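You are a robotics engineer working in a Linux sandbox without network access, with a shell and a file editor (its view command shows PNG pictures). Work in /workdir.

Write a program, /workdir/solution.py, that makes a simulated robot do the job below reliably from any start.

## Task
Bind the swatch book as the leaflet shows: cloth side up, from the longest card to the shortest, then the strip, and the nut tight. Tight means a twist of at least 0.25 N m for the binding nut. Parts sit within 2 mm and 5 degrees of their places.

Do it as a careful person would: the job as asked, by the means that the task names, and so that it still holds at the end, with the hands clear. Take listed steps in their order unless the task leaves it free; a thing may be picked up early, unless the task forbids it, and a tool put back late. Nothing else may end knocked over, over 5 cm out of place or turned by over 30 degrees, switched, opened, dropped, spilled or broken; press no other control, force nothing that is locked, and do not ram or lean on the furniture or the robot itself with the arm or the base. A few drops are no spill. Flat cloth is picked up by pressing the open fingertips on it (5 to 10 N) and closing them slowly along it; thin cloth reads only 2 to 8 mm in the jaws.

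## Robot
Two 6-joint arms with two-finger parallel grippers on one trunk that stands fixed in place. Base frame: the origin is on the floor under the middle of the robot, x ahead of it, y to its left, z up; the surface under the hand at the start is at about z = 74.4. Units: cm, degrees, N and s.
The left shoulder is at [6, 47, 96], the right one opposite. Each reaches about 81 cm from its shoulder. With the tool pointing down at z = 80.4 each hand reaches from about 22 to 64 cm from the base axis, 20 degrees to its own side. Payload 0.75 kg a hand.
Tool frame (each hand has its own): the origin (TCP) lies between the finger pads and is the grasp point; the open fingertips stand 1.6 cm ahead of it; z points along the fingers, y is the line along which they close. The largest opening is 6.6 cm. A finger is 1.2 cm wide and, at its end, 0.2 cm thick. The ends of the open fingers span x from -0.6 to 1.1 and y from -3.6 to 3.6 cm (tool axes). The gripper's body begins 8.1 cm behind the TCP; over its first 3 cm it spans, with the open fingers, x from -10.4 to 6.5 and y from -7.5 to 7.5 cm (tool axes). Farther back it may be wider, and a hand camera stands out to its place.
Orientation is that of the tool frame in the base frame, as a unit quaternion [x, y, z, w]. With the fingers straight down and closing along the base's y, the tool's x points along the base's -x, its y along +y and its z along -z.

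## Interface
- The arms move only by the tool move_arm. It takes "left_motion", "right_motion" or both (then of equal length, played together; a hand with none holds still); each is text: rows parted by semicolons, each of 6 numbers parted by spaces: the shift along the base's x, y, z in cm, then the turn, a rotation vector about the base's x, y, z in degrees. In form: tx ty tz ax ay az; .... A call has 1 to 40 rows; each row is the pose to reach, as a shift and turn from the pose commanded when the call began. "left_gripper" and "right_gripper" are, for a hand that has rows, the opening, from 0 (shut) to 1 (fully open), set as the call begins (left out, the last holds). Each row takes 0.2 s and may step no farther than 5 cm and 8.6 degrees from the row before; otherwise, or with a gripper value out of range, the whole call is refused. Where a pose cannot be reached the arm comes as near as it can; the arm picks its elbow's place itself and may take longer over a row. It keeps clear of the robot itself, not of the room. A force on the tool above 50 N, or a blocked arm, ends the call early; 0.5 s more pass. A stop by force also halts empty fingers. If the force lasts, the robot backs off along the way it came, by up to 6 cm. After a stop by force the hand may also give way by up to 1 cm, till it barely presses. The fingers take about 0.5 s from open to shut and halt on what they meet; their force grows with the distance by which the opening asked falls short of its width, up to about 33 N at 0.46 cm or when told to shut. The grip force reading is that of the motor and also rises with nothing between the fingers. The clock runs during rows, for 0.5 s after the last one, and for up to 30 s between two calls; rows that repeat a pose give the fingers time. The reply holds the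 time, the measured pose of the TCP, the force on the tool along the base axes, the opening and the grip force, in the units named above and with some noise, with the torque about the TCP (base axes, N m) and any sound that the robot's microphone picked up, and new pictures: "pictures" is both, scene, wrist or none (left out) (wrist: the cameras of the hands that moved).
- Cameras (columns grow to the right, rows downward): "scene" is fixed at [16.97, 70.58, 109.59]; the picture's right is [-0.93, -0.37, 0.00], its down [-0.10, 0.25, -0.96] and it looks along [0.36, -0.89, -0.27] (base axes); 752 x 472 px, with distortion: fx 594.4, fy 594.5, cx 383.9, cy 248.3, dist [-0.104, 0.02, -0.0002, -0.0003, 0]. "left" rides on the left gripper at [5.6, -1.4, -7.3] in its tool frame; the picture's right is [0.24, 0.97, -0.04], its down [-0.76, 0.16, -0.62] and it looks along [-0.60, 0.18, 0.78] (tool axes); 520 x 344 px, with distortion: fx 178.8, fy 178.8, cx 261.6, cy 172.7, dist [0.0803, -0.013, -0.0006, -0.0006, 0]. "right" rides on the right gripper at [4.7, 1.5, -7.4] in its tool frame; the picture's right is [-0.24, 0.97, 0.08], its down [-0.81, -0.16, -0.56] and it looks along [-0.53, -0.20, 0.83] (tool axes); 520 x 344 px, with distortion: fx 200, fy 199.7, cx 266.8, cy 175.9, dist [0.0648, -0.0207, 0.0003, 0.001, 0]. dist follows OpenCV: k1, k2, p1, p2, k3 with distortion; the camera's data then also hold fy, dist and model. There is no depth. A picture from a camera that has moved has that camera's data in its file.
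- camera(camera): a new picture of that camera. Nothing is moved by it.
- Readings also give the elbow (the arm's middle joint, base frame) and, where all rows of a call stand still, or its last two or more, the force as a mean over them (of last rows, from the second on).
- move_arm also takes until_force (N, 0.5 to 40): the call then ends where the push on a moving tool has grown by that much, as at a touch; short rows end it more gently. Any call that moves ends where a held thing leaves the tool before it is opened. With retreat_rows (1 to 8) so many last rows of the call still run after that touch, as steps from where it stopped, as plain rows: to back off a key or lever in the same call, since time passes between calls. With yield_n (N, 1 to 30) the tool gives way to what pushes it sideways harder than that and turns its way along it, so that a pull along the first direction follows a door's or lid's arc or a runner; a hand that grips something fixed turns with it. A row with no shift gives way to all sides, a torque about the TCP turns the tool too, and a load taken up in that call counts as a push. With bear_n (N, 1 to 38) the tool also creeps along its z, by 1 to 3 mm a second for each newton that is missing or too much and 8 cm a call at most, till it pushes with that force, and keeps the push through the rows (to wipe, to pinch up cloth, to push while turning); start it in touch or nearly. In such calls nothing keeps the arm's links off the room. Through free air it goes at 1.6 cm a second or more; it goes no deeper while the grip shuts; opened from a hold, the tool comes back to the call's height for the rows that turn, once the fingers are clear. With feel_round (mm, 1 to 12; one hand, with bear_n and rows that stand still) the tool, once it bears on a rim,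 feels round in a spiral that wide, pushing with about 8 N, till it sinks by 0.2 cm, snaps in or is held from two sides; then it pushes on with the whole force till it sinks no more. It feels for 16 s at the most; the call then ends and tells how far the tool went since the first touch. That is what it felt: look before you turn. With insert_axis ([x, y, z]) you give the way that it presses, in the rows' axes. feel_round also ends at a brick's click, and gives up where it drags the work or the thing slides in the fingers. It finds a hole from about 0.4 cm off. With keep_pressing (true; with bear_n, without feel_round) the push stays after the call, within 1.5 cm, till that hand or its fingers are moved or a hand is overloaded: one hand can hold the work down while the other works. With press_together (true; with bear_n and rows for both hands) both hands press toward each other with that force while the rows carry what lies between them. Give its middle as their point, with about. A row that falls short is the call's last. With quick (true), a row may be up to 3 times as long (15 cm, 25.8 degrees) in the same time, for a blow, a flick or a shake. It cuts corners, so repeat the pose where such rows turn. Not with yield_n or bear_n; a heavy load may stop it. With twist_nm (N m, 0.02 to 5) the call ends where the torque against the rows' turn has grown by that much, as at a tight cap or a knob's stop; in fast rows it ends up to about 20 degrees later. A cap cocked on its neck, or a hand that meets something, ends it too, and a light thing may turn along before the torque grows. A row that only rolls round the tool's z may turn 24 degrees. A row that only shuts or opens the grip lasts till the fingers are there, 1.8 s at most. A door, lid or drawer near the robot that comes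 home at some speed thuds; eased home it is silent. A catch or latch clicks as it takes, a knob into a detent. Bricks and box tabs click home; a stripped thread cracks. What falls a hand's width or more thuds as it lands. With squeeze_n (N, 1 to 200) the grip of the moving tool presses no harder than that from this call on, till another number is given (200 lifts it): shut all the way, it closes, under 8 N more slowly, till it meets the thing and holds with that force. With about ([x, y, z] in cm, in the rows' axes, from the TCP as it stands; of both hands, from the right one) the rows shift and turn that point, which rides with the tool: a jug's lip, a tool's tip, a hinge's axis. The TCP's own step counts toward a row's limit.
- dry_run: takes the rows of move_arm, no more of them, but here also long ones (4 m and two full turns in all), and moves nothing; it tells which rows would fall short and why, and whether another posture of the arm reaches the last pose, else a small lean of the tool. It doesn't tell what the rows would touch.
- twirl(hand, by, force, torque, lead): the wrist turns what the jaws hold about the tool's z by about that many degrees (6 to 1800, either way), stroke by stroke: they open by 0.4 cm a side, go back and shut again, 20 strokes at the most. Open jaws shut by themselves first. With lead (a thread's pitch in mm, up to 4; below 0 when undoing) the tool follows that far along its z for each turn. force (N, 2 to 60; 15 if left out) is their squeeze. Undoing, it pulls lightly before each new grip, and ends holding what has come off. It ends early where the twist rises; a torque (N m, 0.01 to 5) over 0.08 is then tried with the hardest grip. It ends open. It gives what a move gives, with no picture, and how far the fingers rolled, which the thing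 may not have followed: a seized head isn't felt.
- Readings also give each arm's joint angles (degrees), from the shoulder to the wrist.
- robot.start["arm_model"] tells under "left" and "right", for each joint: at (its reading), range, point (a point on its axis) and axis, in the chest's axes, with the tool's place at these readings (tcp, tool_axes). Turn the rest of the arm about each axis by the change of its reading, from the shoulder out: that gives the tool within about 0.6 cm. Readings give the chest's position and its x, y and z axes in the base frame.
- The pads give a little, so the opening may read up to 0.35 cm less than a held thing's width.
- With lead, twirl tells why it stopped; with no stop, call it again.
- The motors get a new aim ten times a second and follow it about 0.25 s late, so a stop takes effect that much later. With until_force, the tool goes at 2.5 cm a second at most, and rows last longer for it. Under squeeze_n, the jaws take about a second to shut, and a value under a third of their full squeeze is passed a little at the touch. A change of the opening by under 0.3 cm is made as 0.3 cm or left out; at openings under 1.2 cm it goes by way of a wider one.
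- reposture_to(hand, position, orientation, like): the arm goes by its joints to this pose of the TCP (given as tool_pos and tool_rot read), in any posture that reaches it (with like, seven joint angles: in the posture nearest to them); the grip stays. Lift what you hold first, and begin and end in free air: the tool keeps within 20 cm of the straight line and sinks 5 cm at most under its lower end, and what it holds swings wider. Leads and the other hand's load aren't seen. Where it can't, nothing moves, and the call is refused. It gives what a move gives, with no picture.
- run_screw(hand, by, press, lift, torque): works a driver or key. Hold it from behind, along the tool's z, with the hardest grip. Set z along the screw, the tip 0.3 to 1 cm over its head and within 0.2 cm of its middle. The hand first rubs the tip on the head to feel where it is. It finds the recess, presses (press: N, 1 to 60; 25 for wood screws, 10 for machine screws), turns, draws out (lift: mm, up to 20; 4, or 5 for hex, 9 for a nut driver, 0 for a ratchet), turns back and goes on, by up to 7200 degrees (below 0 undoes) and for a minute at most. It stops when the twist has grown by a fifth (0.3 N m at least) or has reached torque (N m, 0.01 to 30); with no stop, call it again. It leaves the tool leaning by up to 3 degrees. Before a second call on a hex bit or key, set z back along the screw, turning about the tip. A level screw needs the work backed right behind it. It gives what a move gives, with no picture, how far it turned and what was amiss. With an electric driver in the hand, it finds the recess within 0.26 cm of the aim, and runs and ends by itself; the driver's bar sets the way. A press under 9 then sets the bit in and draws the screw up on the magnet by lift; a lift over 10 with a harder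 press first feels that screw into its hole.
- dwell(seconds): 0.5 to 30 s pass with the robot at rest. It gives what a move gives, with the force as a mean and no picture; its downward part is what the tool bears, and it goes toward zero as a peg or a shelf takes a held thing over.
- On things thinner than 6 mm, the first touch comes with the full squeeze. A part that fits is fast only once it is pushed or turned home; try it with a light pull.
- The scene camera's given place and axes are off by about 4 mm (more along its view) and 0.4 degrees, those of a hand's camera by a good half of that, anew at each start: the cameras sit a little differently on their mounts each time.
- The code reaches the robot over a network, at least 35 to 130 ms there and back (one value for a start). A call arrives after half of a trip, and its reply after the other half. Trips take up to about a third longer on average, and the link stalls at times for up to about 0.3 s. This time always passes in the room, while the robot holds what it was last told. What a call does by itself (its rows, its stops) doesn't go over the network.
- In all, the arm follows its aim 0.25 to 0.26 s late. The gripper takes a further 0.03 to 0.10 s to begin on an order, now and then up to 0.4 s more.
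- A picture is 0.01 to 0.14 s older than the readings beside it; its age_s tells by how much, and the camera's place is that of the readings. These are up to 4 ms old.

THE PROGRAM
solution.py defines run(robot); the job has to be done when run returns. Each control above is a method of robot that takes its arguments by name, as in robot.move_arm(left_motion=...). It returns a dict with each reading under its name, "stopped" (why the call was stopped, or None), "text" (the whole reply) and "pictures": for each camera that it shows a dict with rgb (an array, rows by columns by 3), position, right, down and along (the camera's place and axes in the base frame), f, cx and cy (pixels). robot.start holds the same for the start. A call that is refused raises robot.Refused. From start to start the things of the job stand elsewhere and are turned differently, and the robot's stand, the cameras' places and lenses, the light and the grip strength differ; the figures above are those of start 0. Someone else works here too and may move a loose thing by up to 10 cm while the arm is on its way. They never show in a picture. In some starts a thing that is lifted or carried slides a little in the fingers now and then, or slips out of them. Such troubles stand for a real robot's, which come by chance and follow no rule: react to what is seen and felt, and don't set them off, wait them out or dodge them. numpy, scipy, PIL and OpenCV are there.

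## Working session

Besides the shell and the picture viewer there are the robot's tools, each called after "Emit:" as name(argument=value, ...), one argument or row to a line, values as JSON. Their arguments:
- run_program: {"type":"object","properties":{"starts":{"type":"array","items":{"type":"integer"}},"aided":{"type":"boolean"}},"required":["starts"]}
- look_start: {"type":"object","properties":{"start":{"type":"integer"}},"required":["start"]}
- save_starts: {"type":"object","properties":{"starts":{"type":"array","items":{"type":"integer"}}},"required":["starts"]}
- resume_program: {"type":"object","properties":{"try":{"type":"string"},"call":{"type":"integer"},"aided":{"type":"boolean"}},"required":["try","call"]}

Start 0 reads:
clock: 0.0
left_tool_pos: [27.85, 7.76, 105.55]
left_tool_rot: [0.002, 1.0, 0.011, -0.006]
left_force: [-0.5, -0.3, 0.1]
left_wrist_torque: [0.0, 0.01, -0.01]
left_gripper_width: 6.6
left_finger_force: 0.0
left_joint angles: [60.8, 19.4, 0.0, 64.5, 0.1, 97.5, 60.6]
left_elbow: [13.58, 33.39, 122.32]
right_tool_pos: [36.22, -20.77, 103.38]
right_tool_rot: [-0.003, 1.0, -0.006, -0.009]
right_force: [-0.4, 0.7, 0.2]
right_wrist_torque: [-0.01, -0.03, 0.0]
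right_gripper_width: 6.6
right_finger_force: 0.1
right_joint angles: [40.9, 8.9, 0.0, 83.8, 0.1, 88.7, 40.5]
right_elbow: [13.9, -40.09, 124.71]
chest position: [-0.01, 0.0, 95.99]
chest axes: [[1.0, 0.0, 0.0], [0.0, 1.0, 0.0], [0.0, 0.0, 1.0]]
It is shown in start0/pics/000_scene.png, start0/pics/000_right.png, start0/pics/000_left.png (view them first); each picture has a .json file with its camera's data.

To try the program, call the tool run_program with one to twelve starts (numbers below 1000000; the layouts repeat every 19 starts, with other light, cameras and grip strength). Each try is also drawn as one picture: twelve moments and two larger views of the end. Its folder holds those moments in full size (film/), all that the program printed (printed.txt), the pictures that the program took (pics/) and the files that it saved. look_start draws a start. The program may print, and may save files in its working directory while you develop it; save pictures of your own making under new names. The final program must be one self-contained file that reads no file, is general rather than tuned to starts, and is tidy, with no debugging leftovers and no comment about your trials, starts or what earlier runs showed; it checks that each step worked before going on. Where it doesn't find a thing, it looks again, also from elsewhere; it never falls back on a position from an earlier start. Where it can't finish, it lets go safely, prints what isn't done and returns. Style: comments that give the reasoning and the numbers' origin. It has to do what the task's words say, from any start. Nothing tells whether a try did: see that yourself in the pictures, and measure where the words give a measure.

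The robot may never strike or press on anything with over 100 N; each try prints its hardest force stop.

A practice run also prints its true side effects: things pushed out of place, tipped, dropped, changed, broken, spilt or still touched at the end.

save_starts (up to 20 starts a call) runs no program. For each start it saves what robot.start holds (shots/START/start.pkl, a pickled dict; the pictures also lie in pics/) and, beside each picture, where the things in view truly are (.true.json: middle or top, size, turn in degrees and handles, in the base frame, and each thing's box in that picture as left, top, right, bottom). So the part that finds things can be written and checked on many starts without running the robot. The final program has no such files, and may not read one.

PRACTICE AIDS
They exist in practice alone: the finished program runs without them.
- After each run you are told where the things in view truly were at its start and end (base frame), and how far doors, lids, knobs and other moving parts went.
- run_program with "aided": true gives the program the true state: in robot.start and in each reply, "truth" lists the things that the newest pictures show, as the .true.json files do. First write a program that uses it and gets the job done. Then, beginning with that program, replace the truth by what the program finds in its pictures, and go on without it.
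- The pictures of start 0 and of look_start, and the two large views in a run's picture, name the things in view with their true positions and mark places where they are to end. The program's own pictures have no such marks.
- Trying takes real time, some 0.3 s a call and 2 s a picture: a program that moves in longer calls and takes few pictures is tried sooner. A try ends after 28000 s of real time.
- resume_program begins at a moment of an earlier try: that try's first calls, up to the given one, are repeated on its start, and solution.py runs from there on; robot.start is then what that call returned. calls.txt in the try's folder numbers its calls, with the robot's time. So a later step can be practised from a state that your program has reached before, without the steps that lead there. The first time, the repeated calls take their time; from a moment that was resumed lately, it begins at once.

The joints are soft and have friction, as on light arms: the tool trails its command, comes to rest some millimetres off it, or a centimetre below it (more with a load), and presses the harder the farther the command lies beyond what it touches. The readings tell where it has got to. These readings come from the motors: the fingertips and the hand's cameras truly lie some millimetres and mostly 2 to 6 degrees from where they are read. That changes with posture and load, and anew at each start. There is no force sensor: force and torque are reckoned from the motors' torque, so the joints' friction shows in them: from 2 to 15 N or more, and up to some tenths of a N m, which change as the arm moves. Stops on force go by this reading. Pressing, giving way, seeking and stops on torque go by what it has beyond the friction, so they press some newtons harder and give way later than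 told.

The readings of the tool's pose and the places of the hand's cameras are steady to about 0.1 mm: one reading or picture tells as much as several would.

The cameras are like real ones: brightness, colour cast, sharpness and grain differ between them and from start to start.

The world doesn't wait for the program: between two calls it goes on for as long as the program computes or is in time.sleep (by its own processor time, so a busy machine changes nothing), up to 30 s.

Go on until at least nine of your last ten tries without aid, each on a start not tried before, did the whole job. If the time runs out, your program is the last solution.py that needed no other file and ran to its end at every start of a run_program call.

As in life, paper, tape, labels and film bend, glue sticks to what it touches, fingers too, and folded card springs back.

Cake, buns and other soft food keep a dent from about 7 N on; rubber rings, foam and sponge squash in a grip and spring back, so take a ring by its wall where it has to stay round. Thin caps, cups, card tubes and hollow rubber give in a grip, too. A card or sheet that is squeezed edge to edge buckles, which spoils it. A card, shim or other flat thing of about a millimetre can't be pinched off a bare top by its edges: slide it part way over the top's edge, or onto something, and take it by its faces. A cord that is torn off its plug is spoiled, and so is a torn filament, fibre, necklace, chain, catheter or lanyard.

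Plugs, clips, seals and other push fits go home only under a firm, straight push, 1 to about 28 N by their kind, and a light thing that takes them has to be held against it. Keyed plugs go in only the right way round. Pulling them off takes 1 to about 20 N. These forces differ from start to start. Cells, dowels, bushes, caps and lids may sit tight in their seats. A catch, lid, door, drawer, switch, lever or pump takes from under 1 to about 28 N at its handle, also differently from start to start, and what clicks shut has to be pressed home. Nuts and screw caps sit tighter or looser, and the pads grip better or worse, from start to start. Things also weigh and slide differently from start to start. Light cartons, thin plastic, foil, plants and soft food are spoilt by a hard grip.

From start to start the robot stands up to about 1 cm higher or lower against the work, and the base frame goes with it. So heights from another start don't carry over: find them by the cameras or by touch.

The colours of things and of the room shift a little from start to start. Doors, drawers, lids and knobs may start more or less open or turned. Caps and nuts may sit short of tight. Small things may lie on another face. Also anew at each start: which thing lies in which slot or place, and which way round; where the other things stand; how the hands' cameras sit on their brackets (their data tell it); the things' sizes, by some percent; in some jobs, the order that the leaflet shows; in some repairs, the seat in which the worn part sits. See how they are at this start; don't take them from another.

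```bash
cd /workdir && ls -laR . | head -50 && cat start0/pics/*.json
```

```text
.:
total 16
drwxr-xr-x  4 agent agent 4096 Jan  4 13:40 .
drwxr-xr-x 22 root  root  4096 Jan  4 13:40 ..
drwxr-xr-x  2 agent agent 4096 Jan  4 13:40 pics
drwxr-xr-x  3 agent agent 4096 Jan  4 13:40 start0

./pics:
total 8
drwxr-xr-x 2 agent agent 4096 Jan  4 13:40 .
drwxr-xr-x 4 agent agent 4096 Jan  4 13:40 ..

./start0:
total 12
drwxr-xr-x 3 agent agent 4096 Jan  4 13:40 .
drwxr-xr-x 4 agent agent 4096 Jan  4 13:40 ..
drwxr-xr-x 2 agent agent 4096 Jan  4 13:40 pics

./start0/pics:
total 1056
drwxr-xr-x 2 agent agent   4096 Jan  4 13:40 .
drwxr-xr-x 3 agent agent   4096 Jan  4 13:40 ..
-rw-r--r-- 1 agent agent    273 Jan  1  1970 000_left.json
-rw-r--r-- 1 agent agent 297189 Jan  1  1970 000_left.png
-rw-r--r-- 1 agent agent    276 Jan  1  1970 000_right.json
-rw-r--r-- 1 agent agent 235678 Jan  1  1970 000_right.png
-rw-r--r-- 1 agent agent    274 Jan  1  1970 000_scene.json
-rw-r--r-- 1 agent agent 520531 Jan  1  1970 000_scene.png
{"position": [22.38, 6.18, 112.89], "right": [-0.2348, 0.9701, 0.0608], "down": [0.7726, 0.1483, 0.6173], "along": [0.5899, 0.1918, -0.7844], "f": 178.8, "cx": 261.6, "cy": 172.7, "fy": 178.8, "dist": [0.0803, -0.013, -0.0006, -0.0006, 0], "model": "radial", "age_s": 0.04}{"position": [31.73, -19.18, 110.98], "right": [0.2355, 0.9675, -0.0919], "down": [0.8252, -0.1491, 0.5449], "along": [0.5135, -0.2042, -0.8335], "f": 200.0, "cx": 266.8, "cy": 175.9, "fy": 199.7, "dist": [0.0648, -0.0207, 0.0003, 0.001, 0], "model": "radial", "age_s": 0.047}{"position": [16.97, 70.58, 109.59], "right": [-0.9283, -0.3718, 0.0], "down": [-0.1011, 0.2524, -0.9623], "along": [0.3578, -0.8933, -0.2719], "f": 594.4, "cx": 383.9, "cy": 248.3, "fy": 594.5, "dist": [-0.104, 0.02, -0.0002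, -0.0003, 0], "model": "radial", "age_s": 0.041}
```

View /workdir/start0/pics/000_scene.png

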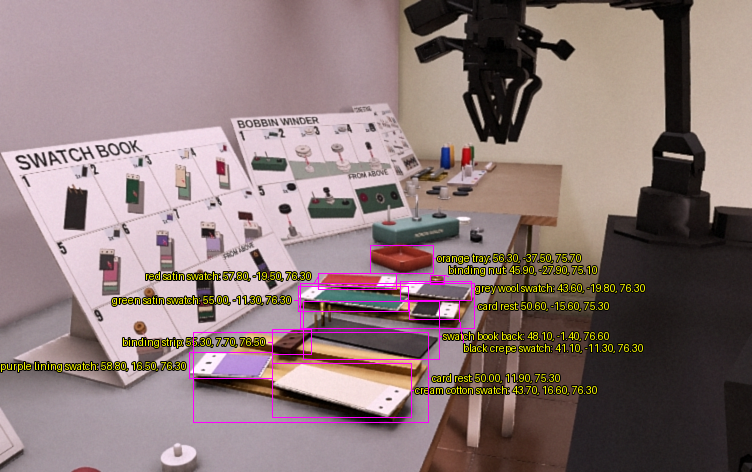

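View /workdir/start0/pics/000_right.png

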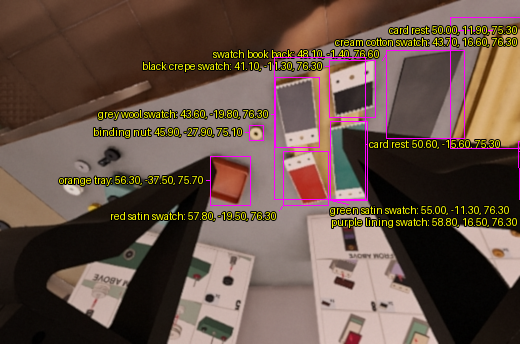

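View /workdir/start0/pics/000_left.png

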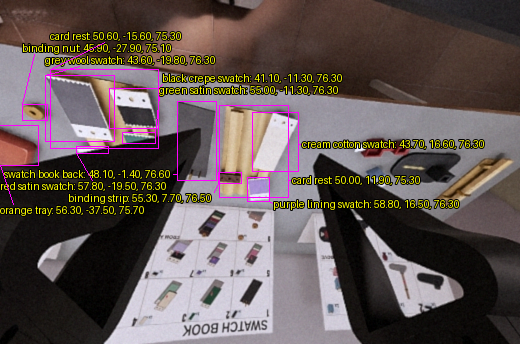

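Emit:
save_starts(
  starts=[0,1,2,3,4,5,6,7,8,9,10,11,12,13,14,15,16,17,18],
)

```text
shots/0: start.pkl, pics/000_scene.true.json, pics/000_right.true.json, pics/000_left.true.json
shots/1: start.pkl, pics/000_scene.true.json, pics/000_right.true.json, pics/000_left.true.json
shots/2: start.pkl, pics/000_scene.true.json, pics/000_right.true.json, pics/000_left.true.json
shots/3: start.pkl, pics/000_scene.true.json, pics/000_right.true.json, pics/000_left.true.json
shots/4: start.pkl, pics/000_scene.true.json, pics/000_right.true.json, pics/000_left.true.json
shots/5: start.pkl, pics/000_scene.true.json, pics/000_right.true.json, pics/000_left.true.json
shots/6: start.pkl, pics/000_scene.true.json, pics/000_right.true.json, pics/000_left.true.json
shots/7: start.pkl, pics/000_scene.true.json, pics/000_right.true.json, pics/000_left.true.json
shots/8: start.pkl, pics/000_scene.true.json, pics/000_right.true.json, pics/000_left.true.json
shots/9: start.pkl, pics/000_scene.true.json, pics/000_right.true.json, pics/000_left.true.json
shots/10: start.pkl, pics/000_scene.true.json, pics/000_right.true.json, pics/000_left.true.json
shots/11: start.pkl, pics/000_scene.true.json, pics/000_right.true.json, pics/000_left.true.json
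shots/12: start.pkl, pics/000_scene.true.json, pics/000_right.true.json, pics/000_left.true.json
shots/13: start.pkl, pics/000_scene.true.json, pics/000_right.true.json, pics/000_left.true.json
shots/14: start.pkl, pics/000_scene.true.json, pics/000_right.true.json, pics/000_left.true.json
shots/15: start.pkl, pics/000_scene.true.json, pics/000_right.true.json, pics/000_left.true.json
shots/16: start.pkl, pics/000_scene.true.json, pics/000_right.true.json, pics/000_left.true.json
shots/17: start.pkl, pics/000_scene.true.json, pics/000_right.true.json, pics/000_left.true.json
shots/18: start.pkl, pics/000_scene.true.json, pics/000_right.true.json, pics/000_left.true.json
```

```bash
cd /workdir && ls -R shots | head -30; nproc; free -g; python3 -c "import cv2, numpy, scipy; print(cv2.__version__, numpy.__version__, scipy.__version__)"; python3 --version; pip list 2>/dev/null | head -50
```

```text
shots:
0
1
10
11
12
13
14
15
16
17
18
2
3
4
5
6
7
8
9

shots/0:
pics
start.pkl

shots/0/pics:
000_left.json
000_left.png
000_left.true.json
000_right.json
2
               total        used        free      shared  buff/cache   available
Mem:               3           0           3           0           0           3
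Swap:              0           0           0
4.12.0 2.3.5 1.16.1
Python 3.13.15
```

```bash
cd /workdir && cat shots/0/pics/000_scene.true.json; echo; cat shots/1/pics/000_scene.true.json; echo; python3 -c "
import pickle
d=pickle.load(open('shots/0/start.pkl','rb'))
for k,v in d.items():
    if k=='pictures':
        for c,p in v.items():
            print(c,{a:(b if a!='rgb' else b.shape) for a,b in p.items()})
    else: print(k,v)
"
```

```text
{"time_s": 0.0, "things": [{"name": "swatch book back", "centre": [48.1, -1.4, 76.6], "size": [7.0, 19.0, 4.3], "yaw": -94.0, "tilt": 0, "foot_top_z": [74.4, 78.7], "box": [303, 301, 439, 359]}, {"name": "green satin swatch", "centre": [55.0, -11.3, 76.3], "size": [5.8, 17.0, 0.3], "yaw": -87.0, "tilt": 0, "foot_top_z": [76.1, 76.4], "box": [298, 286, 408, 311]}, {"name": "cream cotton swatch", "centre": [43.7, 16.6, 76.3], "size": [5.8, 15.0, 0.3], "yaw": 85.0, "tilt": 0, "foot_top_z": [76.1, 76.4], "box": [272, 363, 411, 417]}, {"name": "red satin swatch", "centre": [57.8, -19.5, 76.3], "size": [5.8, 12.9, 0.3], "yaw": 102.0, "tilt": 0, "foot_top_z": [76.1, 76.4], "box": [318, 273, 396, 289]}, {"name": "grey wool swatch", "centre": [43.6, -19.8, 76.3], "size": [5.8, 10.8, 0.3], "yaw": -87.0, "tilt": 0, "foot_top_z": [76.1, 76.4], "box": [400, 281, 471, 300]}, {"name": "purple lining swatch", "centre": [58.8, 16.5, 76.3], "size": [5.8, 8.8, 0.3], "yaw": -73.0, "tilt": 0, "foot_top_z": [76.1, 76.4], "box": [189, 352, 272, 378]}, {"name": "black crepe swatch", "centre": [41.1, -11.3, 76.3], "size": [5.8, 6.7, 0.3], "yaw": 97.0, "tilt": 0, "foot_top_z": [76.1, 76.4], "box": [409, 300, 459, 319]}, {"name": "binding strip", "centre": [55.3, 7.7, 76.5], "size": [5.8, 2.7, 0.8], "yaw": -88.0, "tilt": 0, "foot_top_z": [76.1, 76.9],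 "box": [272, 329, 311, 354]}, {"name": "binding nut", "centre": [45.9, -27.9, 75.1], "size": [2.6, 2.6, 1.4], "yaw": -15.0, "tilt": 0, "foot_top_z": [74.4, 75.8], "box": [430, 275, 444, 284]}, {"name": "card rest", "centre": [50.6, -15.6, 75.3], "size": [13.6, 26.2, 1.7], "yaw": -87.0, "tilt": 0, "foot_top_z": [74.4, 76.1], "box": [300, 283, 474, 328]}, {"name": "card rest", "centre": [50.0, 11.9, 75.3], "size": [13.6, 26.2, 1.7], "yaw": -88.0, "tilt": 0, "foot_top_z": [74.4, 76.1], "box": [193, 332, 428, 422]}, {"name": "orange tray", "centre": [56.3, -37.5, 75.7], "size": [10.4, 8.7, 2.6], "yaw": -29.0, "tilt": 0, "foot_top_z": [74.4, 77.0], "box": [370, 245, 433, 273]}]}
{"time_s": 0.0, "things": [{"name": "swatch book back", "centre": [37.5, -3.2, 75.7], "size": [6.7, 18.0, 4.1], "yaw": 109.0, "tilt": 0, "foot_top_z": [73.6, 77.7], "box": [285, 303, 409, 348]}, {"name": "green satin swatch", "centre": [49.1, 22.1, 75.5], "size": [5.5, 16.1, 0.3], "yaw": 98.0, "tilt": 0, "foot_top_z": [75.3, 75.6], "box": [332, 250, 419, 269]}, {"name": "cream cotton swatch", "centre": [39.9, -18.1, 75.5], "size": [5.5, 14.2, 0.3], "yaw": 98.0, "tilt": 0, "foot_top_z": [75.3, 75.6], "box": [333, 337, 452, 377]}, {"name": "red satin swatch", "centre": [51.3, 14.2, 75.5], "size": [5.5, 12.2, 0.3], "yaw": 98.0, "tilt": 0, "foot_top_z": [75.3, 75.6], "box": [363, 261, 436, 281]}, {"name": "grey wool swatch", "centre": [35.5, 13.6, 75.5], "size": [5.5, 10.3, 0.3], "yaw": 79.0, "tilt": 0, "foot_top_z": [75.3, 75.6], "box": [285, 273, 344, 287]}, {"name": "purple lining swatch", "centre": [55.0, -16.1, 75.5], "size": [5.5, 8.3, 0.3], "yaw": 103.0, "tilt": 0, "foot_top_z": [75.3, 75.6], "box": [455, 321, 527, 350]}, {"name": "black crepe swatch", "centre": [33.3, 22.1, 75.5], "size": [5.5, 6.4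, 0.3], "yaw": 76.0, "tilt": 0, "foot_top_z": [75.3, 75.6], "box": [278, 261, 314, 272]}, {"name": "binding strip", "centre": [51.5, -25.6, 75.7], "size": [5.5, 2.5, 0.8], "yaw": -118.0, "tilt": 0, "foot_top_z": [75.3, 76.1], "box": [489, 354, 513, 383]}, {"name": "binding nut", "centre": [46.0, -21.3, 74.8], "size": [2.4, 2.4, 1.4], "yaw": 179.0, "tilt": 0, "foot_top_z": [74.1, 75.5], "box": [436, 355, 456, 373]}, {"name": "card rest", "centre": [43.8, 17.8, 74.5], "size": [13.3, 28.3, 1.7], "yaw": -89.0, "tilt": 0, "foot_top_z": [73.6, 75.3], "box": [275, 259, 439, 298]}, {"name": "jar lid", "centre": [46.4, 34.8, 74.8], "size": [3.2, 3.2, 2.3], "yaw": -78.0, "tilt": 0, "foot_top_z": [73.6, 76.0], "box": [341, 241, 356, 254]}, {"name": "card rest", "centre": [47.0, -21.5, 74.5], "size": [13.3, 28.3, 1.7], "yaw": -82.0, "tilt": 0, "foot_top_z": [73.6, 75.3], "box": [331, 326, 576, 425]}, {"name": "nozzle slider", "centre": [33.0, 38.7, 74.9], "size": [11.1, 3.9, 2.6], "yaw": -111.0, "tilt": 0, "foot_top_z": [73.6, 76.2], "box": [271, 234, 295, 258]}, {"name": "puffer bulb", "centre": [57.2, 36.4, 76.4], "size": [3.9, 3.9, 5.6], "yaw": -124.0, "tilt": 0, "foot_top_z": [73.6, 79.2], "box": [385, 221, 403, 247]}, {"name": "chalk jar", "centre": [44.0, 47.1, 76.0], "size": [3.1, 3.1, 4.7], "yaw": -59.0, "tilt": 0, "foot_top_z": [73.6, 78.3], "box": [317, 217, 336, 240]}, {"name": "orange tray", "centre": [45.3, -41.8, 74.8], "size": [11.8, 9.6, 2.3], "yaw": -45.0, "tilt": 0, "foot_top_z": [73.6, 76.0], "box": [446, 412, 594, 491]}]}
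stopped None
text clock: 0.0
left_tool_pos: [27.85, 7.76, 105.55]
left_tool_rot: [0.002, 1.0, 0.011, -0.006]
left_force: [-0.5, -0.3, 0.1]
left_wrist_torque: [0.0, 0.01, -0.01]
left_gripper_width: 6.6
left_finger_force: 0.0
left_joint angles: [60.8, 19.4, 0.0, 64.5, 0.1, 97.5, 60.6]
left_elbow: [13.58, 33.39, 122.32]
right_tool_pos: [36.22, -20.77, 103.38]
right_tool_rot: [-0.003, 1.0, -0.006, -0.009]
right_force: [-0.4, 0.7, 0.2]
right_wrist_torque: [-0.01, -0.03, 0.0]
right_gripper_width: 6.6
right_finger_force: 0.1
right_joint angles: [40.9, 8.9, 0.0, 83.8, 0.1, 88.7, 40.5]
right_elbow: [13.9, -40.09, 124.71]
chest position: [-0.01, 0.0, 95.99]
chest axes: [[1.0, 0.0, 0.0], [0.0, 1.0, 0.0], [0.0, 0.0, 1.0]]
clock 0.0
left_tool_pos [27.85, 7.76, 105.55]
left_tool_rot [0.002, 1.0, 0.011, -0.006]
left_force [-0.5, -0.3, 0.1]
left_wrist_torque [0.0, 0.01, -0.01]
left_gripper_width 6.6
left_finger_force 0.0
left_joint angles [60.8, 19.4, 0.0, 64.5, 0.1, 97.5, 60.6]
left_elbow [13.58, 33.39, 122.32]
right_tool_pos [36.22, -20.77, 103.38]
right_tool_rot [-0.003, 1.0, -0.006, -0.009]
right_force [-0.4, 0.7, 0.2]
right_wrist_torque [-0.01, -0.03, 0.0]
right_gripper_width 6.6
right_finger_force 0.1
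right_joint angles [40.9, 8.9, 0.0, 83.8, 0.1, 88.7, 40.5]
right_elbow [13.9, -40.09, 124.71]
chest position [-0.01, 0.0, 95.99]
chest axes [[1.0, 0.0, 0.0], [0.0, 1.0, 0.0], [0.0, 0.0, 1.0]]
scene {'position': array([ 16.97,  70.58, 109.59]), 'right': array([-0.9283, -0.3718,  0.    ]), 'down': array([-0.1011,  0.2524, -0.9623]), 'along': array([ 0.3578, -0.8933, -0.2719]), 'f': 594.4, 'cx': 383.9, 'cy': 248.3, 'fy': 594.5, 'dist': array([-0.104 ,  0.02  , -0.0002, -0.0003,  0.    ]), 'model': 'radial', 'age_s': 0.041, 'rgb': (472, 752, 3)}
right {'position': array([ 31.73, -19.18, 110.98]), 'right': array([ 0.2355,  0.9675, -0.0919]), 'down': array([ 0.8252, -0.1491,  0.5449]), 'along': array([ 0.5135, -0.2042, -0.8335]), 'f': 200.0, 'cx': 266.8, 'cy': 175.9, 'fy': 199.7, 'dist': array([ 0.0648, -0.0207,  0.0003,  0.001 ,  0.    ]), 'model': 'radial', 'age_s': 0.047, 'rgb': (344, 520, 3)}
left {'position': array([ 22.38,   6.18, 112.89]), 'right': array([-0.2348,  0.9701,  0.0608]), 'down': array([0.7726, 0.1483, 0.6173]), 'along': array([ 0.5899,  0.1918, -0.7844]), 'f': 178.8, 'cx': 261.6, 'cy': 172.7, 'fy': 178.8, 'dist': array([ 0.0803, -0.013 , -0.0006, -0.0006,  0.    ]), 'model': 'radial', 'age_s': 0.04, 'rgb': (344, 520, 3)}
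arm_model {'left': {'at': [60.85, 19.37, 0.01, 64.54, 0.08, 97.47, 60.63], 'range': [[-175.0, 175.0], [-104.0, 70.0], [0.0, 0.0], [2.0, 178.0], [-175.0, 175.0], [-105.0, 126.0], [-175.0, 175.0]], 'point': [[6.0, 47.0, -4.81], [6.0, 47.0, 0.0], [6.0, 47.0, 0.0], [13.58, 33.4, 26.33], [23.27, 16.03, 28.45], [28.12, 7.35, 29.51], [27.98, 7.56, 19.04]], 'axis': [[0.0, 0.0, -1.0], [0.8733, 0.4871, 0.0], [0.0, 0.0, 0.0], [0.8733, 0.4871, 0.0], [-0.4844, 0.8684, -0.106], [0.8734, 0.487, -0.0014], [0.013, -0.0205, 0.9997]], 'slides': [False, False, False, False, False, False, False], 'tcp': [27.86, 7.76, 9.54], 'tool_axes': [[-0.9999, 0.003, 0.0123], [0.0033, 0.9998, 0.0204], [-0.0122, 0.0205, -0.9997]]}, 'right': {'at': [40.92, 8.86, 0.0, 83.76, 0.14, 88.67, 40.54], 'range': [[-175.0, 175.0], [-104.0, 70.0], [0.0, 0.0], [2.0, 178.0], [-175.0, 175.0], [-105.0, 126.0], [-175.0, 175.0]], 'point': [[6.0, -47.0, -4.8], [6.0, -47.0, 0.0], [6.0, -47.0, 0.0], [13.94, -40.12, 28.72], [29.04, -27.03, 27.81], [36.59, -20.49, 27.35], [36.39, -20.63, 16.88]], 'axis': [[0.0, 0.0, 1.0], [-0.655, 0.7557, 0.0], [0.0, 0.0, 0.0], [-0.655, 0.7557, 0.0], [0.7549, 0.6543, -0.0457], [-0.6549, 0.7557, 0.0025], [-0.0187, -0.0129, -0.9997]], 'slides': [False, False, False, False, False, False, False], 'tcp': [36.22, -20.75, 7.38], 'tool_axes': [[-0.9998, -0.0055, 0.018], [-0.0058, 0.9999, -0.0128], [-0.0179, -0.0129, -0.9998]]}}
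```

```bash
cd /workdir && mkdir -p v && python3 -c "
from PIL import Image
im=Image.open('shots/0/pics/000_scene.png')
im.crop((0,120,320,400)).resize((1280,1120),Image.LANCZOS).save('v/a.png')
im.crop((170,230,500,440)).resize((1320,840),Image.LANCZOS).save('v/b.png')
"
```

```text
(no output)
```

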